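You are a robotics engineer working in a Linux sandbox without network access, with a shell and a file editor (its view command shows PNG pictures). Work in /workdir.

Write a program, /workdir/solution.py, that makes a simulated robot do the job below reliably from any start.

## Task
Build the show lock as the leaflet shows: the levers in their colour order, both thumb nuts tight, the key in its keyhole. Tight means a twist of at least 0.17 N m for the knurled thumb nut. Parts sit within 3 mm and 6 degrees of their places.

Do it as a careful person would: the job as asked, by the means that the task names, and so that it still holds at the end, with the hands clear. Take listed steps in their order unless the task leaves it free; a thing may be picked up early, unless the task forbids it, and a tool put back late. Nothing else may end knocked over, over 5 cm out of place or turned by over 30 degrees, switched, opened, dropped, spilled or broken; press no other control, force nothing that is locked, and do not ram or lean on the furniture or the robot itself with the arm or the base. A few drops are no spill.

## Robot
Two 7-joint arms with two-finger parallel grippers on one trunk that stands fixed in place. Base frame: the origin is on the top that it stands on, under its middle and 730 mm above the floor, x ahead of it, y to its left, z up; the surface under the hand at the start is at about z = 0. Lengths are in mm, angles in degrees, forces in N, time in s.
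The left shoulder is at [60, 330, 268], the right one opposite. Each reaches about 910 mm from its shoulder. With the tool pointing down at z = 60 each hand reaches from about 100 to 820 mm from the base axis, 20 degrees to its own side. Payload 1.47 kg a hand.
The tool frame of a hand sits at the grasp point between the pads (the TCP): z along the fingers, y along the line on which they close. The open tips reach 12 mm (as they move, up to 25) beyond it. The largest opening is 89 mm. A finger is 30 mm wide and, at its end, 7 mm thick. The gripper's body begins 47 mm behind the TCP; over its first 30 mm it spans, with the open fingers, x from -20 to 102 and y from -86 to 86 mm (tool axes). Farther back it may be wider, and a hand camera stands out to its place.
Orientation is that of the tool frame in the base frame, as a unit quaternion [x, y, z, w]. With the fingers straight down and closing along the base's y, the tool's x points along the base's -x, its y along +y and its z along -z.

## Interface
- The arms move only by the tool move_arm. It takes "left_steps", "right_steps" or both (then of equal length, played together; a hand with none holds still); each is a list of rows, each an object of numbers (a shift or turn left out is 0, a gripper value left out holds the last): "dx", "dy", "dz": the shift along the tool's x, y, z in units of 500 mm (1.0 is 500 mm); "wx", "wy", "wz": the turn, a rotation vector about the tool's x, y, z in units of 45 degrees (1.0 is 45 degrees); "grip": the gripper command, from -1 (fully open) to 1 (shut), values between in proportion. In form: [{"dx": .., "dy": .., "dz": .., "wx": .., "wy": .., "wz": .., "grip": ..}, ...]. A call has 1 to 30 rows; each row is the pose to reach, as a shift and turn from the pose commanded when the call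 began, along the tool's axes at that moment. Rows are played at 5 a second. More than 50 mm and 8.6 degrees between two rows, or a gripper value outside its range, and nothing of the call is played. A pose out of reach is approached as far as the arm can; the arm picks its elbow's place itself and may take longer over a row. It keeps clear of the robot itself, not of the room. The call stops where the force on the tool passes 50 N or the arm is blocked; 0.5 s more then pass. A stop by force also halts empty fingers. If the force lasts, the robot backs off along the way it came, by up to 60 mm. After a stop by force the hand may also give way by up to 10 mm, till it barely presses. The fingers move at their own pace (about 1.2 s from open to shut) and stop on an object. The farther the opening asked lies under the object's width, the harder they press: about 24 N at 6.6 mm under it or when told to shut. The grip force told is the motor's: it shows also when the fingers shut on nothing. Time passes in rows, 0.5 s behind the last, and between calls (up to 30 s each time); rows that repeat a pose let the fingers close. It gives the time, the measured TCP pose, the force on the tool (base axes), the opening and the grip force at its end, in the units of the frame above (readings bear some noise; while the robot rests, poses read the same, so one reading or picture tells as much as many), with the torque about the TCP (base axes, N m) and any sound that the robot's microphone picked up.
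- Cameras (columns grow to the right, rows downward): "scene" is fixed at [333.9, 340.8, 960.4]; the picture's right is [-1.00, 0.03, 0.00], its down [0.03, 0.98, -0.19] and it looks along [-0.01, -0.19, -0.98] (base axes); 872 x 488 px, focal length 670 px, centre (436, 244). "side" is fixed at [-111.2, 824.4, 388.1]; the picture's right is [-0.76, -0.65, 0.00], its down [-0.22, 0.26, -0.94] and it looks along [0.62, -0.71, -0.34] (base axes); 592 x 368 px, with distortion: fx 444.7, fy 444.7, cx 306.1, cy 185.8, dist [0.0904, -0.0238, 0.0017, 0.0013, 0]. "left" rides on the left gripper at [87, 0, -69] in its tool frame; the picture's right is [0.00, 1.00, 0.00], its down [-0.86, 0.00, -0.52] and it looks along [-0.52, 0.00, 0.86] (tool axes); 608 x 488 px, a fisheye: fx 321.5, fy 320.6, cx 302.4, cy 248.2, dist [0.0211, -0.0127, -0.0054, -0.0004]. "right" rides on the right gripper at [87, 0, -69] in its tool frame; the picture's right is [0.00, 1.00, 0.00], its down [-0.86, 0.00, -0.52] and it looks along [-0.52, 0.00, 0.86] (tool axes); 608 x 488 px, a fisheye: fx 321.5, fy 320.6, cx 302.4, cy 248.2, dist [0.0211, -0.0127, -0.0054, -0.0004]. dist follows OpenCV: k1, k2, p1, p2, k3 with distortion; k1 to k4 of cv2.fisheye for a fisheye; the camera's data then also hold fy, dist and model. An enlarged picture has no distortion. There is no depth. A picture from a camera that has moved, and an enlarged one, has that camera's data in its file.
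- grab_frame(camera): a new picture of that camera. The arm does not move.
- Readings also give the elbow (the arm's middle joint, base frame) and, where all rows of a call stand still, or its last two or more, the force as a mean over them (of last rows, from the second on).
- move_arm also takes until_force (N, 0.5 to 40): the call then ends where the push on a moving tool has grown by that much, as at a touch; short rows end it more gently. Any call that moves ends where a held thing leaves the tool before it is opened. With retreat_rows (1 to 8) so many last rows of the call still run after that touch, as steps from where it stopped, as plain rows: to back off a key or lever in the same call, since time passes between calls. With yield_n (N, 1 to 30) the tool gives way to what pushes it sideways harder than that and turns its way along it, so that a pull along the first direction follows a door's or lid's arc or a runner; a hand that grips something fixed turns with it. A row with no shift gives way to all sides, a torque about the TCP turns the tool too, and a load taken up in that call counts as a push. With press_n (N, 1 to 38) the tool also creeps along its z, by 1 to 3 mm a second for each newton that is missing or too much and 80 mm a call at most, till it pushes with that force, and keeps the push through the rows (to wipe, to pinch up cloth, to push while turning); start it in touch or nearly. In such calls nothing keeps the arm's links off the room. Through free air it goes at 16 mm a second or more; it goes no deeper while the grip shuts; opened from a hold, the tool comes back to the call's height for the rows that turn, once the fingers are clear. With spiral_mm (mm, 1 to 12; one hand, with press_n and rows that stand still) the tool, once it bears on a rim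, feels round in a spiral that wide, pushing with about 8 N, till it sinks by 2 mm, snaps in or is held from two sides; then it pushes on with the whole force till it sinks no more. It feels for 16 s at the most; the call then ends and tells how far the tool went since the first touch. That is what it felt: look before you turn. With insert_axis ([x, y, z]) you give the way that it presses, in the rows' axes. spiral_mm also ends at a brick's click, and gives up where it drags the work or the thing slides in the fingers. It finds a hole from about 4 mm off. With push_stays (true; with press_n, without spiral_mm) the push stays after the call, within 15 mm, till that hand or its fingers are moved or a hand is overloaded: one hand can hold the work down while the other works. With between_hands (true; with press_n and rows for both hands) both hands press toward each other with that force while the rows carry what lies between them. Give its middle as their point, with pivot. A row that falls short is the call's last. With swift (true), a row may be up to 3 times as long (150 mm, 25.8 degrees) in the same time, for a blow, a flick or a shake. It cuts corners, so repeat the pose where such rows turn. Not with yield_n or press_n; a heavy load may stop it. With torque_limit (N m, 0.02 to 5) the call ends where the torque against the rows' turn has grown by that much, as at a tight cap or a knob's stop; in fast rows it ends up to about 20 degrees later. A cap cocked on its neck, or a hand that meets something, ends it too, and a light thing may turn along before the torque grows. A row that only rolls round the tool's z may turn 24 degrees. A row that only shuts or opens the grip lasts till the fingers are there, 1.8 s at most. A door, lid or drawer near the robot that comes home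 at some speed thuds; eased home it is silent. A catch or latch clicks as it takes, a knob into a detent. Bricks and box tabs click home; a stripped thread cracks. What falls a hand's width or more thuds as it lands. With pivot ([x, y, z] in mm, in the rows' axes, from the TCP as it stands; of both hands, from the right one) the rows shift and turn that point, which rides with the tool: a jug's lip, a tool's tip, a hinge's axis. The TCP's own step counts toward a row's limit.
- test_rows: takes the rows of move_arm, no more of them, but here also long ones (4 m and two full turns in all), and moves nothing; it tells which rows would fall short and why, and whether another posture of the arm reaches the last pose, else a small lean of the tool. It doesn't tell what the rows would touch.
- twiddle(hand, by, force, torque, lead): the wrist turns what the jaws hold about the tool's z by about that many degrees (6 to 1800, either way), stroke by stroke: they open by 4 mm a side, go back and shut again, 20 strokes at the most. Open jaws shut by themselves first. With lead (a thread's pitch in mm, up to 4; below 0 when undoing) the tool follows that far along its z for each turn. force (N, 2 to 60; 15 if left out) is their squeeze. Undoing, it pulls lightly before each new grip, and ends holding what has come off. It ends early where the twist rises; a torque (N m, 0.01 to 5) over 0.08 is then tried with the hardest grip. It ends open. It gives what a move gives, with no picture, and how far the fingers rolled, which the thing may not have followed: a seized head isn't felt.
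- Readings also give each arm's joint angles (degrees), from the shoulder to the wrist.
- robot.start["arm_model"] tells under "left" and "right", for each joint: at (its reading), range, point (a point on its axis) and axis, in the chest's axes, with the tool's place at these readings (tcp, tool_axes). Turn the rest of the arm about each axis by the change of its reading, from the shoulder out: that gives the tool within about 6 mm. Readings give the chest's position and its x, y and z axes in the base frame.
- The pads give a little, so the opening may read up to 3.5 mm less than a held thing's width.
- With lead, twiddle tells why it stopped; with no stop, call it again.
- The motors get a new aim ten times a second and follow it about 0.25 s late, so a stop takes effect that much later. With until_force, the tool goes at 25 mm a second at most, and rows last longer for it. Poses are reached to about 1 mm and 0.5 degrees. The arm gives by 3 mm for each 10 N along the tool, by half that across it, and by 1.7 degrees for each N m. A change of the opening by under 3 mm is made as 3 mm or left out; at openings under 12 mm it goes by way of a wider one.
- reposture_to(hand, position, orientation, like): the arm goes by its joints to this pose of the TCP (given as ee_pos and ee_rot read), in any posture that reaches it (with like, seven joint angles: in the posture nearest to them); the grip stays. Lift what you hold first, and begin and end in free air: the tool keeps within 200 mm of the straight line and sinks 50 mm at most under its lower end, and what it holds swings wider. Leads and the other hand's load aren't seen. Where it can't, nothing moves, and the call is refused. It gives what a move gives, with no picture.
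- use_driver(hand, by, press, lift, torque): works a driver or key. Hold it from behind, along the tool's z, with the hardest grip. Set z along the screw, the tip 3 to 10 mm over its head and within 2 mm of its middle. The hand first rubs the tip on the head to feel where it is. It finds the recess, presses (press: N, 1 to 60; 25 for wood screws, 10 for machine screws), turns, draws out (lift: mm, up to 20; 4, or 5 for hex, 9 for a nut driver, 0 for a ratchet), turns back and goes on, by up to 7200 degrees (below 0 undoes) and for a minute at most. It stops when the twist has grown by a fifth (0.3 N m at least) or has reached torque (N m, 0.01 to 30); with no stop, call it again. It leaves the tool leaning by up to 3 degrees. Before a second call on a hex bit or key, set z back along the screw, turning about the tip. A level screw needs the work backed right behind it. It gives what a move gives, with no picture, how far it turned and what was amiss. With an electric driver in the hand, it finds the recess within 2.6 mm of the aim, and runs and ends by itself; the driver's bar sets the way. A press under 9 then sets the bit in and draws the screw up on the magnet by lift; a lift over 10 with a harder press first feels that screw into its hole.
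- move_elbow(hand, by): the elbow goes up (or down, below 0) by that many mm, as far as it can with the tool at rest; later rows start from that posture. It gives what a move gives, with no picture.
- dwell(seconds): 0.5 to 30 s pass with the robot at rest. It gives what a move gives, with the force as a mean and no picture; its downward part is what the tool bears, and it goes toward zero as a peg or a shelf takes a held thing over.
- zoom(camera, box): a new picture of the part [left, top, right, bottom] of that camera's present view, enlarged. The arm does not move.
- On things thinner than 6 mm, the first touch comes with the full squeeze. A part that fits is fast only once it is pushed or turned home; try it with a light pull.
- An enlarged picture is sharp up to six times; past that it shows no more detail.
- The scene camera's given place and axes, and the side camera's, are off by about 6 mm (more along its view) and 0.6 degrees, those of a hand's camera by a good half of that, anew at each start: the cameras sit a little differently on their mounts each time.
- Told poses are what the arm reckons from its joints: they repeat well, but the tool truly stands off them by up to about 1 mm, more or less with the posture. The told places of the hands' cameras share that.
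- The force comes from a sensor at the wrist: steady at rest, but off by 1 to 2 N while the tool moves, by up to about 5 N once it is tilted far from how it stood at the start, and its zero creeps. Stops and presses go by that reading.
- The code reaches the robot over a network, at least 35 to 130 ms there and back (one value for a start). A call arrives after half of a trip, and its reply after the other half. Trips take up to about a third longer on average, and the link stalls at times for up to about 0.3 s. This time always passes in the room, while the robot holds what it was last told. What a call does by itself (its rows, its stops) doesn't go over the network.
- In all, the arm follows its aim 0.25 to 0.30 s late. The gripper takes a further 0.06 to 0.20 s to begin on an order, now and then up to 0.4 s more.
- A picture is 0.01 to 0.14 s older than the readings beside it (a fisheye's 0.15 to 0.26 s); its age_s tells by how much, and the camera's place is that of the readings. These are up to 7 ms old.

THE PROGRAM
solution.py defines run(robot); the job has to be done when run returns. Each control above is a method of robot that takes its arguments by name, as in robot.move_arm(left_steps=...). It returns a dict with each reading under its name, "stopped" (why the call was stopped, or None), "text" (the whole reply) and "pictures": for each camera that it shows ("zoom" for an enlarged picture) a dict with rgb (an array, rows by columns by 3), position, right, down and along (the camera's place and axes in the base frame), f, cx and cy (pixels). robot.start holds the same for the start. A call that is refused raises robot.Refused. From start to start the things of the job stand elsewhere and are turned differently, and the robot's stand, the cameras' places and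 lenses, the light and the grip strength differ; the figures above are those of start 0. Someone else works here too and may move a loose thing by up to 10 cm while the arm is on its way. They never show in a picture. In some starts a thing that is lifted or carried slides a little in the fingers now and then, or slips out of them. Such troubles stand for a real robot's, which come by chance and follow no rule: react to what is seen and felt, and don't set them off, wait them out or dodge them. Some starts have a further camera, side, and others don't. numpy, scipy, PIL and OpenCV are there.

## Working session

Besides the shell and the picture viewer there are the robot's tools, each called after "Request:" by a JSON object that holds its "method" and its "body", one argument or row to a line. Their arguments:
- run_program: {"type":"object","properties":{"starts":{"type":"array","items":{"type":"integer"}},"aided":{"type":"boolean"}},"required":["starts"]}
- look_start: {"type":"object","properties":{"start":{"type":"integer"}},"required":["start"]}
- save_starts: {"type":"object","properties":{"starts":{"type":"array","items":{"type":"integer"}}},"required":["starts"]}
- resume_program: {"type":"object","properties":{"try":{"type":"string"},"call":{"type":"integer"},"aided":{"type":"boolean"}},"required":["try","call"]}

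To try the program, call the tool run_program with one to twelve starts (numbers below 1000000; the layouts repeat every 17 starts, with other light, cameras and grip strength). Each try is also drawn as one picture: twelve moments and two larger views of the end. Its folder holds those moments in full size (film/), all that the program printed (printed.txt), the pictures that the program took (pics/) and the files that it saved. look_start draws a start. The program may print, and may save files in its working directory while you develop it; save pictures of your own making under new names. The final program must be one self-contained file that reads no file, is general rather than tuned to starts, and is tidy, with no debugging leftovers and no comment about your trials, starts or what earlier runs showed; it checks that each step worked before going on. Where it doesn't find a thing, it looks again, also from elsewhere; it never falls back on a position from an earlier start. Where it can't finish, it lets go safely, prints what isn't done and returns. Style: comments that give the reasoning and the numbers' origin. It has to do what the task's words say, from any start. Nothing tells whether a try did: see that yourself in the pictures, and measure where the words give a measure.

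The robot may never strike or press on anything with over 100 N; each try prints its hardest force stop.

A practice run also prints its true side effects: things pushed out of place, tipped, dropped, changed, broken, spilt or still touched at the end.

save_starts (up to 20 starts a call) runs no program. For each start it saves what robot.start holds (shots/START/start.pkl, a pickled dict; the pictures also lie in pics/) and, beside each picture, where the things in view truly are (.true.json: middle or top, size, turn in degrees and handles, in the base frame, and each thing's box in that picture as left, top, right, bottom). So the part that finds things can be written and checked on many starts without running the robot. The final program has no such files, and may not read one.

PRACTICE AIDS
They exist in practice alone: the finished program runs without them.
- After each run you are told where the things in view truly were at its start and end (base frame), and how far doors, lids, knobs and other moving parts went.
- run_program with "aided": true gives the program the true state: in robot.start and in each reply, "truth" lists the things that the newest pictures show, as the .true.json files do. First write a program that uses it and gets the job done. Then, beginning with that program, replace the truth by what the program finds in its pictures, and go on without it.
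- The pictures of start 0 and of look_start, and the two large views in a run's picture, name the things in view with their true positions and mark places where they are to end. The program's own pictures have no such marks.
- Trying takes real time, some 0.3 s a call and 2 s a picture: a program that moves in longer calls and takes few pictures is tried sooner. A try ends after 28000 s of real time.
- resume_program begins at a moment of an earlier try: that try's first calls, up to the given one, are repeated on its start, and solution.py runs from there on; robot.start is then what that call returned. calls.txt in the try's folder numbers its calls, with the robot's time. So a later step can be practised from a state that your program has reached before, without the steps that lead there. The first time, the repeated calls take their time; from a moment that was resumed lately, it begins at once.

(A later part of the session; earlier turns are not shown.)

Request:
{"method": "run_program", "body": {
  "starts": [35,41,34,36,37,38,39,43,44,46,47,50],
  "aided": true
}}

```text
start 35: the program ran to its end; ended at 4230 s after 2175 calls; force stops 1, the hardest at 63 N; side effects: none; picture: runs/019_start35/film.png
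truly, at the start (base frame, mm): show lock case middle [277.0, 305.0, 31.0], turned 165.0 degrees; lock bolt middle [345.0, 472.0, 10.0], turned 1.0 degrees; red lock lever middle [473.0, 362.0, 20.0], turned -7.0 degrees; blue lock lever middle [461.0, 259.0, 20.0], turned -7.0 degrees; gold lock lever middle [449.0, 155.0, 20.0], turned -7.0 degrees; green lock lever middle [467.0, 310.0, 20.0], turned -7.0 degrees; purple lock lever middle [455.0, 207.0, 20.0], turned -7.0 degrees; pivot collar middle [175.0, 168.0, 21.0], turned -77.0 degrees; latch bar middle [233.0, 413.0, 10.0], turned 0.0 degrees; handle follower middle [109.0, 139.0, 16.0], turned -165.0 degrees; keyway sleeve middle [245.0, -12.0, 12.0], turned 129.0 degrees; clear lock cover middle [403.0, 64.0, 22.0], turned 84.0 degrees; show lock key middle [455.0, 454.0, 45.0], turned -82.0 degrees; knurled thumb nut middle [109.0, 411.0, 7.0], turned 8.0 degrees; knurled thumb nut middle [410.0, 528.0, 7.0], turned -134.0 degrees; black ball knob middle [369.0, -61.0, 22.0], turned 90.0 degrees
truly, at the end (base frame, mm): show lock case middle [277.0, 306.0, 31.0], turned 165.0 degrees; lock bolt middle [256.0, 309.0, 33.0], turned 164.0 degrees; red lock lever middle [278.0, 304.0, 28.0], turned 165.0 degrees; blue lock lever middle [278.0, 304.0, 30.0], turned 165.0 degrees; gold lock lever middle [278.0, 303.0, 34.0], turned 165.0 degrees; green lock lever middle [278.0, 304.0, 37.0], turned 164.0 degrees; purple lock lever middle [278.0, 303.0, 40.0], turned 164.0 degrees; pivot collar middle [298.0, 298.0, 44.0], turned -95.0 degrees; latch bar middle [245.0, 280.0, 33.0], turned 164.0 degrees; handle follower middle [313.0, 269.0, 39.0], turned 165.0 degrees; keyway sleeve middle [282.0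, 332.0, 35.0], turned 166.0 degrees; clear lock cover middle [277.0, 306.0, 59.0], turned 165.0 degrees; show lock key middle [282.0, 333.0, 62.0], turned 164.0 degrees; knurled thumb nut middle [334.0, 323.0, 58.0], turned -70.0 degrees; knurled thumb nut middle [224.0, 300.0, 58.0], turned 175.0 degrees; swarf pan middle [369.0, -517.0, 9.0], turned -90.0 degrees
[778s] ! the left arm has fallen short of its goal.
[878s] ! the green lever does not go in.
[969s] ! the green lever does not go in.
[1729s] ! the key is not to be seen in its place.
[1852s] ! the key does not go in.
[2481s] ! the left arm was stopped: stopped in row 19 (left hand): the force on the tool passed its limit at 63 N (the readings are from after the stop); the commanded pose is now the measured one.
[2835s] ! the fingers do not hold the key as they should.
[4219s] The lock is built.
[4230s] real 6754 s, cpu 979

start 41: the program ran to its end; ended at 421 s after 322 calls; force stops 0; side effects: none; picture: runs/019_start41/film.png
truly, at the start (base frame, mm): show lock case middle [173.0, 157.0, 31.0], turned 99.0 degrees; lock bolt middle [208.0, 308.0, 10.0], turned 8.0 degrees; red lock lever middle [489.0, 260.0, 20.0], turned -1.0 degrees; blue lock lever middle [487.0, 156.0, 20.0], turned -1.0 degrees; gold lock lever middle [485.0, 52.0, 20.0], turned -1.0 degrees; green lock lever middle [488.0, 208.0, 20.0], turned -1.0 degrees; purple lock lever middle [486.0, 104.0, 20.0], turned -1.0 degrees; pivot collar middle [263.0, -2.0, 21.0], turned -101.0 degrees; latch bar middle [203.0, 416.0, 10.0], turned -53.0 degrees; handle follower middle [403.0, 297.0, 16.0], turned 124.0 degrees; keyway sleeve middle [206.0, -72.0, 12.0], turned 57.0 degrees; clear lock cover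 middle [379.0, 37.0, 27.0], turned 94.0 degrees; show lock key middle [436.0, 388.0, 45.0], turned -115.0 degrees; knurled thumb nut middle [411.0, 149.0, 7.0], turned 134.0 degrees; knurled thumb nut middle [369.0, 390.0, 7.0], turned -81.0 degrees; key block middle [434.0, 389.0, 15.0], turned -115.0 degrees
truly, at the end (base frame, mm): show lock case middle [173.0, 157.0, 31.0], turned 99.0 degrees; lock bolt middle [208.0, 308.0, 10.0], turned 8.0 degrees; red lock lever middle [489.0, 260.0, 20.0], turned -1.0 degrees; blue lock lever middle [487.0, 156.0, 20.0], turned -1.0 degrees; gold lock lever middle [485.0, 52.0, 20.0], turned -1.0 degrees; green lock lever middle [488.0, 208.0, 20.0], turned -1.0 degrees; purple lock lever middle [486.0, 104.0, 20.0], turned -1.0 degrees; pivot collar middle [263.0, -2.0, 21.0], turned -101.0 degrees; latch bar middle [320.0, 380.0, 10.0], turned -90.0 degrees; handle follower middle [403.0, 297.0, 16.0], turned 124.0 degrees; keyway sleeve middle [206.0, -72.0, 12.0], turned 57.0 degrees; clear lock cover middle [379.0, 37.0, 27.0], turned 94.0 degrees; show lock key middle [436.0, 388.0, 45.0], turned -115.0 degrees; knurled thumb nut middle [411.0, 149.0, 7.0], turned 134.0 degrees; knurled thumb nut middle [369.0, 390.0, 7.0], turned -81.0 degrees; uncut steel key middle [474.0, -492.0, 19.0], turned -90.0 degrees
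[229s] ! no arm can reach the place of the latch bar.
[296s] ! no arm can reach the place of the latch bar.
[320s] ! no arm can reach the place of the latch bar.
[344s] ! no arm can reach the place of the latch bar.
[367s] ! no arm can reach the place of the latch bar.
[391s] ! no arm can reach the place of the latch bar.
[416s] Giving up: no arm can reach the place of the latch bar. Not done: latch bar, bolt, sleeve, follower, red lever, blue lever, gold lever, green lever, purple lever, collar, cover, nut, nut, key.
[421s] real 567 s, cpu 30

start 34: the program ran to its end; ended at 3239 s after 1780 calls; force stops 0; side effects: none; picture: runs/019_start34/film.png
truly, at the start (base frame, mm): show lock case middle [297.0, 143.0, 31.0], turned 17.0 degrees; lock bolt middle [237.0, 355.0, 10.0], turned 2.0 degrees; red lock lever middle [473.0, 252.0, 20.0], turned 1.0 degrees; blue lock lever middle [475.0, 148.0, 20.0], turned 1.0 degrees; gold lock lever middle [477.0, 44.0, 20.0], turned 1.0 degrees; green lock lever middle [474.0, 200.0, 20.0], turned 1.0 degrees; purple lock lever middle [476.0, 96.0, 20.0], turned 1.0 degrees; pivot collar middle [249.0, -11.0, 21.0], turned -89.0 degrees; latch bar middle [203.0, 405.0, 10.0], turned -4.0 degrees; handle follower middle [272.0, 264.0, 16.0], turned 77.0 degrees; keyway sleeve middle [98.0, 82.0, 12.0], turned -179.0 degrees; clear lock cover middle [335.0, -47.0, 30.0], turned 93.0 degrees; show lock key middle [423.0, 353.0, 45.0], turned -74.0 degrees; knurled thumb nut middle [293.0, 411.0, 7.0], turned 116.0 degrees; knurled thumb nut middle [195.0, 269.0, 7.0], turned -70.0 degrees; key block middle [420.0, 353.0, 15.0], turned -74.0 degrees
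truly, at the end (base frame, mm): show lock case middle [282.0, 123.0, 31.0], turned 13.0 degrees; lock bolt middle [301.0, 130.0, 33.0], turned 14.0 degrees; red lock lever middle [280.0, 126.0, 28.0], turned 18.0 degrees; blue lock lever middle [475.0, 148.0, 20.0], turned 1.0 degrees; gold lock lever middle [477.0, 44.0, 20.0], turned 1.0 degrees; green lock lever middle [474.0, 200.0, 20.0], turned 1.0 degrees; purple lock lever middle [476.0, 96.0, 20.0], turned 1.0 degrees; pivot collar middle [249.0, -11.0, 21.0], turned -89.0 degrees; latch bar middle [300.0, 162.0, 33.0], turned 13.0 degrees; handle follower middle [233.0, 138.0, 39.0], turned -165.0 degrees; keyway sleeve middle [290.0, 97.0, 35.0], turned 21.0 degrees; clear lock cover middle [335.0, -47.0, 30.0], turned 93.0 degrees; show lock key middle [423.0, 353.0, 45.0], turned -74.0 degrees; knurled thumb nut middle [293.0, 411.0, 7.0], turned 116.0 degrees; knurled thumb nut middle [195.0, 269.0, 7.0], turned -70.0 degrees; uncut steel key middle [474.0, -492.0, 19.0], turned -90.0 degrees
[285s] DROP latch bar mid
[706s] DROP follower case
[974s] ! the follower is not in the fingers as it should be.
[1006s] ! the follower is not in the fingers as it should be.
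[1028s] ! the fingers do not hold the follower as they should.
[1204s] DROP red lever case
[2313s] ! the right arm has fallen short of its goal.
[3225s] Giving up: 30 attempts at the red lever have failed. Not done: red lever, blue lever, gold lever, green lever, purple lever, collar, cover, nut, nut, key.
[3238s] real 3229 s, cpu 381

start 36: the program ran to its end; ended at 3709 s after 1940 calls; force stops 0; side effects: none; picture: runs/019_start36/film.png
truly, at the start (base frame, mm): show lock case middle [327.0, 168.0, 31.0], turned -92.0 degrees; lock bolt middle [281.0, 313.0, 10.0], turned -19.0 degrees; red lock lever middle [472.0, 271.0, 20.0], turned 0.0 degrees; blue lock lever middle [473.0, 167.0, 20.0], turned 0.0 degrees; gold lock lever middle [473.0, 64.0, 20.0], turned -2.0 degrees; green lock lever middle [472.0, 219.0, 20.0], turned 0.0 degrees; purple lock lever middle [473.0, 115.0, 20.0], turned 0.0 degrees; pivot collar middle [269.0, 35.0, 21.0], turned -58.0 degrees; latch bar middle [172.0, 409.0, 10.0], turned 41.0 degrees; handle follower middle [146.0, 153.0, 16.0], turned 40.0 degrees; keyway sleeve middle [223.0, 138.0, 12.0], turned -17.0 degrees; clear lock cover middle [432.0, -19.0, 25.0], turned -71.0 degrees; show lock key middle [485.0, 350.0, 45.0], turned -88.0 degrees; knurled thumb nut middle [460.0, 432.0, 7.0], turned 80.0 degrees; knurled thumb nut middle [356.0, 401.0, 7.0], turned 48.0 degrees; cover rest middle [369.0, -18.0, 9.0], turned -90.0 degrees
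truly, at the end (base frame, mm): show lock case middle [327.0, 168.0, 31.0], turned -92.0 degrees; lock bolt middle [328.0, 147.0, 33.0], turned -92.0 degrees; red lock lever middle [327.0, 169.0, 28.0], turned -97.0 degrees; blue lock lever middle [352.0, 159.0, 34.0], turned -95.0 degrees; gold lock lever middle [473.0, 64.0, 20.0], turned -2.0 degrees; green lock lever middle [472.0, 219.0, 20.0], turned 0.0 degrees; purple lock lever middle [473.0, 115.0, 20.0], turned 0.0 degrees; pivot collar middle [269.0, 35.0, 21.0], turned -58.0 degrees; latch bar middle [360.0, 141.0, 33.0], turned -93.0 degrees; handle follower middle [356.0, 211.0, 39.0], turned 88.0 degrees; keyway sleeve middle [301.0, 167.0, 35.0], turned 87.0 degrees; clear lock cover middle [432.0, -19.0, 25.0], turned -71.0 degrees; show lock key middle [488.0, 351.0, 45.0], turned -89.0 degrees; knurled thumb nut middle [460.0, 432.0, 7.0], turned 80.0 degrees; knurled thumb nut middle [356.0, 401.0, 7.0], turned 48.0 degrees; uncut steel key middle [474.0, -492.0, 19.0], turned -90.0 degrees
[309s] DROP bolt lift
[396s] ! the fingers do not hold the bolt as they should.
[612s] DROP sleeve case
[835s] ! the sleeve is not to be seen in its place.
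[1074s] DROP blue lever mid
[1518s] ! the blue lever is nowhere to be seen.
[1914s] ! the blue lever is nowhere to be seen.
[2214s] ! the blue lever is nowhere to be seen.
[2590s] ! the blue lever is nowhere to be seen.
[2958s] ! the blue lever is nowhere to be seen.
[3342s] ! the blue lever is nowhere to be seen.
[3690s] Giving up: the blue lever is nowhere to be seen. Not done: blue lever, gold lever, green lever, purple lever, collar, cover, nut, nut, key.
[3709s] real 4300 s, cpu 864

start 37: the program ran to its end; ended at 1612 s after 936 calls; force stops 28, the hardest at 84 N; side effects: none; picture: runs/019_start37/film.png
truly, at the start (base frame, mm): show lock case middle [220.0, 153.0, 31.0], turned -7.0 degrees; lock bolt middle [212.0, 304.0, 10.0], turned -3.0 degrees; red lock lever middle [478.0, 265.0, 20.0], turned 0.0 degrees; blue lock lever middle [478.0, 161.0, 20.0], turned 0.0 degrees; gold lock lever middle [478.0, 57.0, 20.0], turned 0.0 degrees; green lock lever middle [478.0, 213.0, 20.0], turned 0.0 degrees; purple lock lever middle [478.0, 109.0, 20.0], turned 0.0 degrees; pivot collar middle [250.0, 21.0, 21.0], turned -88.0 degrees; latch bar middle [328.0, 395.0, 10.0], turned 69.0 degrees; handle follower middle [236.0, -110.0, 16.0], turned -118.0 degrees; keyway sleeve middle [209.0, 48.0, 12.0], turned 95.0 degrees; clear lock cover middle [358.0, -59.0, 30.0], turned -88.0 degrees; show lock key middle [480.0, 363.0, 45.0], turned -109.0 degrees; knurled thumb nut middle [386.0, 426.0, 7.0], turned -146.0 degrees; knurled thumb nut middle [381.0, 178.0, 7.0], turned 17.0 degrees; cover rest middle [358.0, -59.0, 9.0], turned -88.0 degrees
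truly, at the end (base frame, mm): show lock case middle [220.0, 152.0, 31.0], turned -8.0 degrees; lock bolt middle [242.0, 151.0, 33.0], turned -8.0 degrees; red lock lever middle [220.0, 154.0, 28.0], turned -8.0 degrees; blue lock lever middle [220.0, 154.0, 31.0], turned -8.0 degrees; gold lock lever middle [536.0, 60.0, 2.0], turned 90.0 degrees; green lock lever middle [478.0, 213.0, 20.0], turned 0.0 degrees; purple lock lever middle [478.0, 109.0, 20.0], turned 0.0 degrees; pivot collar middle [250.0, 21.0, 21.0], turned -88.0 degrees; latch bar middle [249.0, 182.0, 33.0], turned -8.0 degrees; handle follower middle [179.0, 184.0, 39.0], turned -8.0 degrees; keyway sleeve middle [219.0, 126.0, 35.0], turned -7.0 degrees; clear lock cover middle [358.0, -59.0, 30.0], turned -88.0 degrees; show lock key middle [480.0, 363.0, 45.0], turned -109.0 degrees; knurled thumb nut middle [386.0, 426.0, 7.0], turned -146.0 degrees; knurled thumb nut middle [381.0, 178.0, 7.0], turned 17.0 degrees; uncut steel key middle [474.0, -492.0, 19.0], turned -90.0 degrees
 row 18 (left hand): the force on the tool passed its limit at 56 N (the readings are from after the stop); the commanded pose is now the measured one.
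[1454s] ! the left arm was stopped: stopped in row 18 (left hand): the force on the tool passed its limit at 54 N (the readings are from after the stop); the commanded pose is now the measured one.
[1467s] ! the left arm was stopped: stopped in row 18 (left hand): the force on the tool passed its limit at 53 N (the readings are from after the stop); the commanded pose is now the measured one.
[1480s] ! the left arm was stopped: stopped in row 18 (left hand): the force on the tool passed its limit at 53 N (the readings are from after the stop); the commanded pose is now the measured one.
[1495s] ! the left arm was stopped: stopped in row 19 (left hand): the force on the tool passed its limit at 54 N (the readings are from after the stop); the commanded pose is now the measured one.
[1508s] ! the left arm was stopped: stopped in row 18 (left hand): the force on the tool passed its limit at 54 N (the readings are from after the stop); the commanded pose is now the measured one.
[1523s] ! the left arm was stopped: stopped in row 20 (left hand): the force on the tool passed its limit at 53 N (the readings are from after the stop); the commanded pose is now the measured one.
[1538s] ! the left arm was stopped: stopped in row 18 (left hand): the force on the tool passed its limit at 54 N (the readings are from after the stop); the commanded pose is now the measured one.
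[1554s] ! the left arm was stopped: stopped in row 21 (left hand): the force on the tool passed its limit at 52 N (the readings are from after the stop); the commanded pose is now the measured one.
[1569s] ! the left arm was stopped: stopped in row 18 (left hand): the force on the tool passed its limit at 53 N (the readings are from after the stop); the commanded pose is now the measured one.
[1583s] ! the left arm was stopped: stopped in row 13 (left hand): the force on the tool passed its limit at 50 N (the readings are from after the stop); the commanded pose is now the measured one.
[1595s] ! the left arm was stopped: stopped in row 18 (left hand): the force on the tool passed its limit at 53 N (the readings are from after the stop); the commanded pose is now the measured one.
[1595s] Giving up: 30 attempts at the gold lever have failed. Not done: gold lever, green lever, purple lever, collar, cover, nut, nut, key.
[1612s] real 1664 s, cpu 194

start 38: the program ran to its end; ended at 2529 s after 1589 calls; force stops 1, the hardest at 50 N; side effects: none; picture: runs/019_start38/film.png
truly, at the start (base frame, mm): show lock case middle [267.0, 154.0, 31.0], turned 82.0 degrees; lock bolt middle [215.0, 333.0, 10.0], turned -178.0 degrees; red lock lever middle [478.0, 265.0, 20.0], turned 0.0 degrees; blue lock lever middle [478.0, 161.0, 20.0], turned 0.0 degrees; gold lock lever middle [478.0, 57.0, 20.0], turned 0.0 degrees; green lock lever middle [478.0, 213.0, 20.0], turned 0.0 degrees; purple lock lever middle [478.0, 109.0, 20.0], turned 0.0 degrees; pivot collar middle [387.0, 119.0, 21.0], turned -106.0 degrees; latch bar middle [121.0, 102.0, 10.0], turned 90.0 degrees; handle follower middle [263.0, -57.0, 16.0], turned -8.0 degrees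; keyway sleeve middle [442.0, -86.0, 12.0], turned -19.0 degrees; clear lock cover middle [343.0, -61.0, 30.0], turned -94.0 degrees; show lock key middle [420.0, 390.0, 45.0], turned -81.0 degrees; knurled thumb nut middle [332.0, 307.0, 7.0], turned -117.0 degrees; knurled thumb nut middle [291.0, 412.0, 7.0], turned 154.0 degrees; key block middle [417.0, 390.0, 15.0], turned -81.0 degrees
truly, at the end (base frame, mm): show lock case middle [262.0, 146.0, 31.0], turned 81.0 degrees; lock bolt middle [264.0, 168.0, 33.0], turned 81.0 degrees; red lock lever middle [260.0, 145.0, 28.0], turned 80.0 degrees; blue lock lever middle [260.0, 145.0, 30.0], turned 80.0 degrees; gold lock lever middle [259.0, 145.0, 34.0], turned 80.0 degrees; green lock lever middle [259.0, 145.0, 37.0], turned 81.0 degrees; purple lock lever middle [257.0, 146.0, 40.0], turned 87.0 degrees; pivot collar middle [293.0, 127.0, 26.0], turned -90.0 degrees; latch bar middle [233.0, 176.0, 33.0], turned 80.0 degrees; handle follower middle [229.0, 107.0, 39.0], turned -100.0 degrees; keyway sleeve middle [287.0, 158.0, 33.0], turned -18.0 degrees; clear lock cover middle [343.0, -61.0, 30.0], turned -94.0 degrees; show lock key middle [420.0, 390.0, 45.0], turned -81.0 degrees; knurled thumb nut middle [332.0, 307.0, 7.0], turned -117.0 degrees; knurled thumb nut middle [291.0, 412.0, 7.0], turned 154.0 degrees; uncut steel key middle [474.0, -492.0, 19.0], turned -90.0 degrees
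[345s] DROP bolt case
[521s] DROP follower mid
[871s] DROP green lever case
[1193s] DROP collar mid
[2431s] ! no arm can get at the collar.
[2516s] Giving up: 30 attempts at the collar have failed. Not done: collar, cover, nut, nut, key.
[2529s] real 3067 s, cpu 232

start 39: the program ran to its end; ended at 5087 s after 2742 calls; force stops 0; side effects: none; picture: runs/019_start39/film.png
truly, at the start (base frame, mm): show lock case middle [314.0, 161.0, 31.0], turned -90.0 degrees; lock bolt middle [293.0, 308.0, 10.0], turned 10.0 degrees; red lock lever middle [478.0, 265.0, 20.0], turned 0.0 degrees; blue lock lever middle [478.0, 161.0, 20.0], turned 0.0 degrees; gold lock lever middle [478.0, 57.0, 20.0], turned 0.0 degrees; green lock lever middle [478.0, 213.0, 20.0], turned 0.0 degrees; purple lock lever middle [478.0, 109.0, 20.0], turned 0.0 degrees; pivot collar middle [188.0, 67.0, 21.0], turned -127.0 degrees; latch bar middle [205.0, 372.0, 10.0], turned 165.0 degrees; handle follower middle [193.0, -45.0, 16.0], turned 33.0 degrees; keyway sleeve middle [408.0, 59.0, 12.0], turned -165.0 degrees; clear lock cover middle [473.0, -46.0, 12.0], turned -102.0 degrees; show lock key middle [363.0, 421.0, 45.0], turned -114.0 degrees; knurled thumb nut middle [506.0, 363.0, 7.0], turned 64.0 degrees; knurled thumb nut middle [191.0, 275.0, 7.0], turned -107.0 degrees; show lock leaflet middle [643.0, 161.0, 133.0], turned -90.0 degrees
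truly, at the end (base frame, mm): show lock case middle [314.0, 161.0, 31.0], turned -90.0 degrees; lock bolt middle [317.0, 140.0, 33.0], turned -90.0 degrees; red lock lever middle [316.0, 162.0, 28.0], turned -89.0 degrees; blue lock lever middle [316.0, 162.0, 31.0], turned -88.0 degrees; gold lock lever middle [316.0, 162.0, 34.0], turned -89.0 degrees; green lock lever middle [317.0, 162.0, 37.0], turned -86.0 degrees; purple lock lever middle [334.0, 189.0, 39.0], turned -41.0 degrees; pivot collar middle [188.0, 67.0, 21.0], turned -127.0 degrees; latch bar middle [347.0, 136.0, 33.0], turned -91.0 degrees; handle follower middle [340.0, 206.0, 39.0], turned 90.0 degrees; keyway sleeve middle [288.0, 159.0, 35.0], turned 90.0 degrees; clear lock cover middle [473.0, -46.0, 12.0], turned -102.0 degrees; show lock key middle [363.0, 421.0, 45.0], turned -114.0 degrees; knurled thumb nut middle [506.0, 363.0, 7.0], turned 64.0 degrees; knurled thumb nut middle [191.0, 275.0, 7.0], turned -107.0 degrees; uncut steel key middle [474.0, -492.0, 19.0], turned -90.0 degrees
[225s] DROP latch bar lift
[311s] ! the left arm was stopped: stopped in row 3 (left hand): the arm was blocked (arm near the robot's body); the commanded pose is now the measured one.
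[492s] DROP sleeve lift
[920s] DROP purple lever case
[1022s] ! the fingers do not hold the purple lever as they should.
[1110s] ! no arm can get at the purple lever.
[1587s] ! the purple lever is nowhere to be seen.
[1952s] ! no arm can get at the purple lever.
[2221s] ! no arm can get at the purple lever.
[2679s] ! the purple lever is nowhere to be seen.
[3111s] ! the purple lever is nowhere to be seen.
[3215s] ! no arm can get at the purple lever.
[3613s] ! the purple lever is nowhere to be seen.
[3996s] ! the purple lever is nowhere to be seen.
[4379s] ! the purple lever is nowhere to be seen.
[5071s] Giving up: the purple lever is nowhere to be seen. Not done: purple lever, collar, cover, nut, nut, key.
[5087s] real 5413 s, cpu 784

start 43: the program ran to its end; ended at 7190 s after 3212 calls; force stops 0; side effects: none; picture: runs/019_start43/film.png
truly, at the start (base frame, mm): show lock case middle [285.0, 137.0, 31.0], turned -90.0 degrees; lock bolt middle [91.0, 189.0, 10.0], turned 39.0 degrees; red lock lever middle [431.0, 173.0, 20.0], turned 1.0 degrees; blue lock lever middle [433.0, 69.0, 20.0], turned 1.0 degrees; gold lock lever middle [434.0, -35.0, 20.0], turned 1.0 degrees; green lock lever middle [432.0, 121.0, 20.0], turned 1.0 degrees; purple lock lever middle [433.0, 17.0, 20.0], turned 1.0 degrees; pivot collar middle [110.0, 47.0, 21.0], turned -122.0 degrees; latch bar middle [160.0, 300.0, 10.0], turned -115.0 degrees; handle follower middle [162.0, 96.0, 16.0], turned 61.0 degrees; keyway sleeve middle [419.0, -185.0, 12.0], turned -173.0 degrees; clear lock cover middle [284.0, -97.0, 27.0], turned -80.0 degrees; show lock key middle [307.0, 340.0, 45.0], turned -52.0 degrees; knurled thumb nut middle [423.0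, 272.0, 7.0], turned 28.0 degrees; knurled thumb nut middle [223.0, 262.0, 7.0], turned -143.0 degrees; key block middle [305.0, 338.0, 15.0], turned -52.0 degrees
truly, at the end (base frame, mm): show lock case middle [281.0, 136.0, 31.0], turned -91.0 degrees; lock bolt middle [283.0, 114.0, 33.0], turned -91.0 degrees; red lock lever middle [306.0, 138.0, 31.0], turned -88.0 degrees; blue lock lever middle [433.0, 69.0, 20.0], turned 1.0 degrees; gold lock lever middle [434.0, -35.0, 20.0], turned 1.0 degrees; green lock lever middle [432.0, 121.0, 20.0], turned 1.0 degrees; purple lock lever middle [433.0, 17.0, 20.0], turned 1.0 degrees; pivot collar middle [110.0, 47.0, 21.0], turned -122.0 degrees; latch bar middle [315.0, 112.0, 33.0], turned -92.0 degrees; handle follower middle [308.0, 181.0, 39.0], turned 89.0 degrees; keyway sleeve middle [255.0, 135.0, 35.0], turned -91.0 degrees; clear lock cover middle [284.0, -97.0, 27.0], turned -80.0 degrees; show lock key middle [307.0, 340.0, 45.0], turned -52.0 degrees; knurled thumb nut middle [423.0, 272.0, 7.0], turned 28.0 degrees; knurled thumb nut middle [223.0, 262.0, 7.0], turned -143.0 degrees; carriage leaflet middle [593.0, -439.0, 133.0], turned -90.0 degrees
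[414s] DROP bolt mid
[704s] DROP follower lift
[787s] DROP red lever mid
[1333s] ! the red lever is nowhere to be seen.
[1818s] ! the red lever is nowhere to be seen.
[2759s] ! the red lever is nowhere to be seen.
[3254s] ! the red lever is nowhere to be seen.
[5595s] ! the right arm has fallen short of its goal.
[6849s] ! the right arm has fallen short of its goal.
[7178s] ! the right arm has fallen short of its goal.
[7178s] Giving up: 30 attempts at the red lever have failed. Not done: red lever, blue lever, gold lever, green lever, purple lever, collar, cover, nut, nut, key.
[7190s] real 8688 s, cpu 1989

start 44: the program ran to its end; ended at 1993 s after 1079 calls; force stops 0; side effects: none; picture: runs/019_start44/film.png
truly, at the start (base frame, mm): show lock case middle [216.0, 118.0, 31.0], turned 93.0 degrees; lock bolt middle [339.0, 202.0, 10.0], turned -102.0 degrees; red lock lever middle [428.0, 215.0, 20.0], turned 0.0 degrees; blue lock lever middle [428.0, 111.0, 20.0], turned 0.0 degrees; gold lock lever middle [428.0, 7.0, 20.0], turned 0.0 degrees; green lock lever middle [428.0, 163.0, 20.0], turned 0.0 degrees; purple lock lever middle [428.0, 59.0, 20.0], turned 0.0 degrees; pivot collar middle [224.0, -57.0, 21.0], turned -70.0 degrees; latch bar middle [418.0, 379.0, 10.0], turned 137.0 degrees; handle follower middle [390.0, -171.0, 16.0], turned 139.0 degrees; keyway sleeve middle [186.0, -132.0, 12.0], turned 76.0 degrees; clear lock cover middle [344.0, -57.0, 30.0], turned -28.0 degrees; show lock key middle [427.0, 285.0, 45.0], turned -89.0 degrees; knurled thumb nut middle [282.0, 323.0, 7.0], turned 35.0 degrees; knurled thumb nut middle [202.0, 289.0, 7.0], turned -109.0 degrees; key block middle [424.0, 285.0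, 15.0], turned -89.0 degrees
truly, at the end (base frame, mm): show lock case middle [216.0, 117.0, 31.0], turned 93.0 degrees; lock bolt middle [212.0, 139.0, 33.0], turned 93.0 degrees; red lock lever middle [213.0, 116.0, 28.0], turned 93.0 degrees; blue lock lever middle [213.0, 116.0, 31.0], turned 93.0 degrees; gold lock lever middle [213.0, 116.0, 34.0], turned 93.0 degrees; green lock lever middle [214.0, 116.0, 37.0], turned 93.0 degrees; purple lock lever middle [213.0, 115.0, 40.0], turned 93.0 degrees; pivot collar middle [215.0, 95.0, 44.0], turned -56.0 degrees; latch bar middle [181.0, 141.0, 33.0], turned 92.0 degrees; handle follower middle [192.0, 72.0, 39.0], turned -106.0 degrees; keyway sleeve middle [242.0, 121.0, 35.0], turned 92.0 degrees; clear lock cover middle [216.0, 118.0, 59.0], turned 93.0 degrees; show lock key middle [242.0, 121.0, 62.0], turned 93.0 degrees; knurled thumb nut middle [250.0, 69.0, 58.0], turned 33.0 degrees; knurled thumb nut middle [193.0, 166.0, 58.0], turned -154.0 degrees; carriage leaflet middle [593.0, -439.0, 133.0], turned -90.0 degrees
[252s] DROP latch bar case
[575s] DROP follower case
[1056s] DROP blue lever case
[1381s] DROP cover case
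[1939s] DROP key case
[1981s] The lock is built.
[1993s] real 3030 s, cpu 115

start 46: the program ran to its end; ended at 5917 s after 3150 calls; force stops 5, the hardest at 78 N; side effects: none; picture: runs/019_start46/film.png
truly, at the start (base frame, mm): show lock case middle [277.0, 167.0, 31.0], turned 175.0 degrees; lock bolt middle [192.0, 314.0, 10.0], turned 3.0 degrees; red lock lever middle [478.0, 265.0, 20.0], turned 0.0 degrees; blue lock lever middle [478.0, 161.0, 20.0], turned 0.0 degrees; gold lock lever middle [478.0, 57.0, 20.0], turned 0.0 degrees; green lock lever middle [478.0, 213.0, 20.0], turned 0.0 degrees; purple lock lever middle [478.0, 109.0, 20.0], turned 0.0 degrees; pivot collar middle [286.0, 28.0, 21.0], turned -96.0 degrees; latch bar middle [185.0, 376.0, 10.0], turned -2.0 degrees; handle follower middle [71.0, 127.0, 16.0], turned 96.0 degrees; keyway sleeve middle [249.0, -23.0, 12.0], turned 60.0 degrees; clear lock cover middle [348.0, -73.0, 30.0], turned -177.0 degrees; show lock key middle [343.0, 333.0, 45.0], turned -76.0 degrees; knurled thumb nut middle [333.0, 274.0, 7.0], turned 15.0 degrees; knurled thumb nut middle [338.0, 426.0, 7.0], turned 176.0 degrees; show lock leaflet middle [638.0, 107.0, 133.0], turned -90.0 degrees
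truly, at the end (base frame, mm): show lock case middle [277.0, 166.0, 31.0], turned 175.0 degrees; lock bolt middle [256.0, 166.0, 33.0], turned 176.0 degrees; red lock lever middle [277.0, 165.0, 28.0], turned 176.0 degrees; blue lock lever middle [278.0, 164.0, 31.0], turned 176.0 degrees; gold lock lever middle [277.0, 165.0, 34.0], turned 176.0 degrees; green lock lever middle [278.0, 164.0, 37.0], turned 176.0 degrees; purple lock lever middle [277.0, 164.0, 40.0], turned 176.0 degrees; pivot collar middle [298.0, 163.0, 44.0], turned -80.0 degrees; latch bar middle [250.0, 135.0, 33.0], turned 174.0 degrees; handle follower middle [320.0, 137.0, 39.0], turned -4.0 degrees; keyway sleeve middle [277.0, 193.0, 35.0], turned 176.0 degrees; clear lock cover middle [277.0, 166.0, 59.0], turned 175.0 degrees; show lock key middle [277.0, 195.0, 62.0], turned 175.0 degrees; knurled thumb nut middle [225.0, 151.0, 58.0], turned 36.0 degrees; knurled thumb nut middle [329.0, 194.0, 58.0], turned 114.0 degrees; uncut steel key middle [474.0, -492.0, 19.0], turned -90.0 degrees
[938s] DROP bolt case
[1074s] DROP sleeve case
[1097s] ! no arm can get at the sleeve.
[1264s] ! the left arm was stopped: stopped in row 19 (left hand): the force on the tool passed its limit at 58 N (the readings are from after the stop); the commanded pose is now the measured one.
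[1278s] ! the left arm was stopped: stopped in row 18 (left hand): the force on the tool passed its limit at 78 N (the readings are from after the stop); the commanded pose is now the measured one.
[1291s] ! the left arm was stopped: stopped in row 20 (left hand): the arm was blocked (hand on something outside); the commanded pose is now the measured one.
[1305s] ! the left arm was stopped: stopped in row 17 (left hand): the force on the tool passed its limit at 55 N (the readings are from after the stop); the commanded pose is now the measured one.
[1317s] ! the left arm was stopped: stopped in row 17 (left hand): the force on the tool passed its limit at 62 N (the readings are from after the stop); the commanded pose is now the measured one.
[1424s] ! the left arm has fallen short of its goal.
[1621s] ! no arm can get at the sleeve.
[2115s] ! the left arm was stopped: stopped in row 12 (left hand): the force on the tool passed its limit at 57 N (the readings are from after the stop); the commanded pose is now the measured one.
[2408s] ! the left arm has fallen short of its goal.
[2506s] ! the left arm has fallen short of its goal.
[2614s] ! the left arm has fallen short of its goal.
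[3070s] ! no arm can get at the sleeve.
[3340s] ! no arm can get at the sleeve.
[3886s] ! no arm can get at the sleeve.
[4046s] ! the sleeve does not go in.
[4157s] ! the sleeve does not go in.
[4254s] ! the sleeve does not go in.
[4425s] ! the sleeve is not to be seen in its place.
[4495s] ! the sleeve has slid too far in the fingers.
[4961s] DROP purple lever mid
[5251s] DROP nut case
[5665s] DROP key lift
[5720s] ! the key is not to be seen in its place.
[5823s] ! the key is not to be seen in its place.
[5903s] The lock is built.
[5916s] real 9594 s, cpu 1686

start 47: the program ran to its end; ended at 5367 s after 2158 calls; force stops 0; side effects: none; picture: runs/019_start47/film.png
truly, at the start (base frame, mm): show lock case middle [242.0, 118.0, 31.0], turned -179.0 degrees; lock bolt middle [296.0, 230.0, 10.0], turned -171.0 degrees; red lock lever middle [486.0, 220.0, 20.0], turned 0.0 degrees; blue lock lever middle [487.0, 116.0, 20.0], turned 0.0 degrees; gold lock lever middle [487.0, 12.0, 20.0], turned 0.0 degrees; green lock lever middle [487.0, 168.0, 20.0], turned 0.0 degrees; purple lock lever middle [487.0, 64.0, 20.0], turned 0.0 degrees; pivot collar middle [235.0, -60.0, 21.0], turned -120.0 degrees; latch bar middle [327.0, 316.0, 10.0], turned 164.0 degrees; handle follower middle [118.0, 70.0, 16.0], turned 101.0 degrees; keyway sleeve middle [172.0, -55.0, 12.0], turned -73.0 degrees; clear lock cover middle [376.0, -79.0, 30.0], turned 87.0 degrees; show lock key middle [487.0, 298.0, 45.0], turned -113.0 degrees; knurled thumb nut middle [416.0, 364.0, 7.0], turned 52.0 degrees; knurled thumb nut middle [412.0, 164.0, 7.0], turned 20.0 degrees; cover rest middle [366.0, -54.0, 9.0], turned -84.0 degrees
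truly, at the end (base frame, mm): show lock case middle [242.0, 118.0, 31.0], turned -179.0 degrees; lock bolt middle [220.0, 115.0, 33.0], turned -179.0 degrees; red lock lever middle [526.0, 228.0, 15.0], turned 2.0 degrees; blue lock lever middle [487.0, 116.0, 20.0], turned 0.0 degrees; gold lock lever middle [487.0, 12.0, 20.0], turned 0.0 degrees; green lock lever middle [487.0, 168.0, 20.0], turned 0.0 degrees; purple lock lever middle [487.0, 64.0, 20.0], turned 0.0 degrees; pivot collar middle [235.0, -60.0, 21.0], turned -120.0 degrees; latch bar middle [217.0, 84.0, 33.0], turned 180.0 degrees; handle follower middle [287.0, 92.0, 39.0], turned -180.0 degrees; keyway sleeve middle [239.0, 145.0, 35.0], turned -178.0 degrees; clear lock cover middle [376.0, -79.0, 30.0], turned 87.0 degrees; show lock key middle [489.0, 297.0, 45.0], turned -118.0 degrees; knurled thumb nut middle [416.0, 364.0, 7.0], turned 52.0 degrees; knurled thumb nut middle [412.0, 164.0, 7.0], turned 20.0 degrees; brass pattern key middle [474.0, -478.0, 19.0], turned -90.0 degrees
[219s] DROP latch bar mid
[804s] DROP red lever lift
[1368s] ! the red lever is nowhere to be seen.
[1956s] ! the red lever is nowhere to be seen.
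[2527s] ! the red lever is nowhere to be seen.
[3103s] ! the red lever is nowhere to be seen.
[4107s] ! the red lever is nowhere to be seen.
[4756s] ! the red lever is nowhere to be seen.
[5341s] Giving up: the red lever is nowhere to be seen. Not done: red lever, blue lever, gold lever, green lever, purple lever, collar, cover, nut, nut, key.
[5367s] real 7414 s, cpu 2206

start 50: the program ran to its end; ended at 6416 s after 2657 calls; force stops 1, the hardest at 96 N; side effects: none; picture: runs/019_start50/film.png
truly, at the start (base frame, mm): show lock case middle [347.0, 174.0, 31.0], turned -91.0 degrees; lock bolt middle [221.0, 137.0, 10.0], turned 108.0 degrees; red lock lever middle [467.0, 273.0, 20.0], turned 0.0 degrees; blue lock lever middle [467.0, 169.0, 20.0], turned 0.0 degrees; gold lock lever middle [468.0, 65.0, 20.0], turned 0.0 degrees; green lock lever middle [467.0, 221.0, 20.0], turned 0.0 degrees; purple lock lever middle [467.0, 117.0, 20.0], turned 0.0 degrees; pivot collar middle [192.0, 30.0, 21.0], turned -65.0 degrees; latch bar middle [280.0, 390.0, 10.0], turned -133.0 degrees; handle follower middle [291.0, -22.0, 16.0], turned 21.0 degrees; keyway sleeve middle [119.0, 49.0, 12.0], turned 33.0 degrees; clear lock cover middle [420.0, -43.0, 26.0], turned 129.0 degrees; show lock key middle [474.0, 363.0, 45.0], turned -109.0 degrees; knurled thumb nut middle [559.0, 375.0, 7.0], turned 145.0 degrees; knurled thumb nut middle [302.0, 318.0, 7.0], turned 103.0 degrees; cover rest middle [364.0, -16.0, 9.0], turned -90.0 degrees
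truly, at the end (base frame, mm): show lock case middle [347.0, 174.0, 31.0], turned -91.0 degrees; lock bolt middle [349.0, 153.0, 33.0], turned -91.0 degrees; red lock lever middle [349.0, 175.0, 28.0], turned -90.0 degrees; blue lock lever middle [349.0, 175.0, 31.0], turned -90.0 degrees; gold lock lever middle [348.0, 175.0, 34.0], turned -92.0 degrees; green lock lever middle [364.0, 184.0, 37.0], turned -91.0 degrees; purple lock lever middle [467.0, 117.0, 20.0], turned 0.0 degrees; pivot collar middle [192.0, 30.0, 21.0], turned -65.0 degrees; latch bar middle [380.0, 149.0, 33.0], turned -91.0 degrees; handle follower middle [374.0, 219.0, 39.0], turned 90.0 degrees; keyway sleeve middle [321.0, 173.0, 35.0], turned -93.0 degrees; clear lock cover middle [420.0, -43.0, 26.0], turned 129.0 degrees; show lock key middle [474.0, 363.0, 45.0], turned -109.0 degrees; knurled thumb nut middle [559.0, 375.0, 7.0], turned 145.0 degrees; knurled thumb nut middle [302.0, 318.0, 7.0], turned 103.0 degrees; uncut steel key middle [474.0, -492.0, 19.0], turned -90.0 degrees
[200s] ! the fingers met something above the latch bar.
[297s] ! the fingers do not hold the bolt as they should.
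[338s] DROP bolt mid
[427s] DROP sleeve mid
[710s] DROP green lever mid
[1296s] ! the green lever is nowhere to be seen.
[1836s] ! the green lever is nowhere to be seen.
[2336s] ! the green lever is nowhere to be seen.
[2934s] ! the green lever is nowhere to be seen.
[3936s] ! the green lever is nowhere to be seen.
[5286s] ! the green lever is nowhere to be seen.
[5718s] ! the fingers do not hold the green lever as they should.
[5747s] ! the fingers do not hold the green lever as they should.
[5773s] ! the fingers do not hold the green lever as they should.
[6400s] Giving up: the green lever is nowhere to be seen. Not done: green lever, purple lever, collar, cover, nut, nut, key.
[6416s] real 8865 s, cpu 2877
```

```bash
cd /workdir
for s in 35 37 38 46 50; do echo "== $s"; grep -n "passed its limit" runs/019_start$s/log.txt | grep move_arm | sed 's/the force on the tool passed its limit at//; s/(the readings.*measured one//' | cut -c1-200 | head -4; done
```

```text
== 35
865:[2481s c1319]    move_arm {} | stops so far: 1, the hardest at 63 N stopped in row 19 (left hand):  63 N  [635.9, 441.2, 167.2] F [-2.2, 0.6, 4.8] M [0.12, 0.21, 0.06] gap 32.9
== 37
428:[1227s c703]    move_arm {} | stops so far: 1, the hardest at 53 N stopped in row 20 (left hand):  53 N  [593.0, 83.8, 142.4] F [-3.0, -1.0, 5.9] M [0.31, -0.67, 0.09] gap 4.1
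434:[1242s c712]    move_arm {} | stops so far: 2, the hardest at 73 N stopped in row 18 (left hand):  73 N  [594.5, 67.1, 158.2] F [-3.3, 0.0, 5.2] M [0.04, -0.76, 0.11] gap 4.1
440:[1255s c720]    move_arm {} | stops so far: 3, the hardest at 73 N stopped in row 18 (left hand):  72 N  [593.7, 63.7, 159.0] F [-3.6, -0.1, 4.9] M [0.01, -0.79, 0.07] gap 4.1
446:[1266s c728]    move_arm {} | stops so far: 4, the hardest at 73 N stopped in row 13 (left hand):  50 N  [583.6, 66.9, 170.5] F [-1.1, -0.2, 1.5] M [0.04, -0.21, 0.04] gap 4.1
== 38
673:[1877s c1152]    move_arm {'press_n': 4} | stops so far: 1, the hardest at 50 N stopped in row 12 (right hand):  50 N  [277.8, 111.9, 53.0] F [0.4, 0.2, -0.1] M [-0.06, 0.04, 0.03] gap 0.0
== 46
477:[1264s c716]    move_arm {} | stops so far: 1, the hardest at 58 N stopped in row 19 (left hand):  58 N  [592.6, 251.3, 152.9] F [-2.0, -1.5, 5.2] M [0.08, -0.53, -0.14] gap 0.0
483:[1278s c725]    move_arm {} | stops so far: 2, the hardest at 78 N stopped in row 18 (left hand):  78 N  [589.4, 267.3, 150.3] F [3.6, -1.3, -0.3] M [0.18, 0.29, -0.01] gap 4.1
496:[1305s c742]    move_arm {} | stops so far: 4, the hardest at 78 N stopped in row 17 (left hand):  55 N  [592.7, 266.4, 156.4] F [-1.5, -1.7, 5.9] M [0.23, -0.64, -0.14] gap 4.1
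502:[1317s c750]    move_arm {} | stops so far: 5, the hardest at 78 N stopped in row 17 (left hand):  62 N  [592.7, 259.2, 156.1] F [-1.2, -0.9, 6.1] M [0.17, -0.58, 0.01] gap 4.1
== 50
116:[300s c199]    move_arm {} | stops so far: 1, the hardest at 96 N stopped in row 1 (left hand):  96 N  [203.2, 178.7, 23.3] F [0.3, 0.4, 2.5] M [-0.02, -0.01, 0.01] gap 51.5
```

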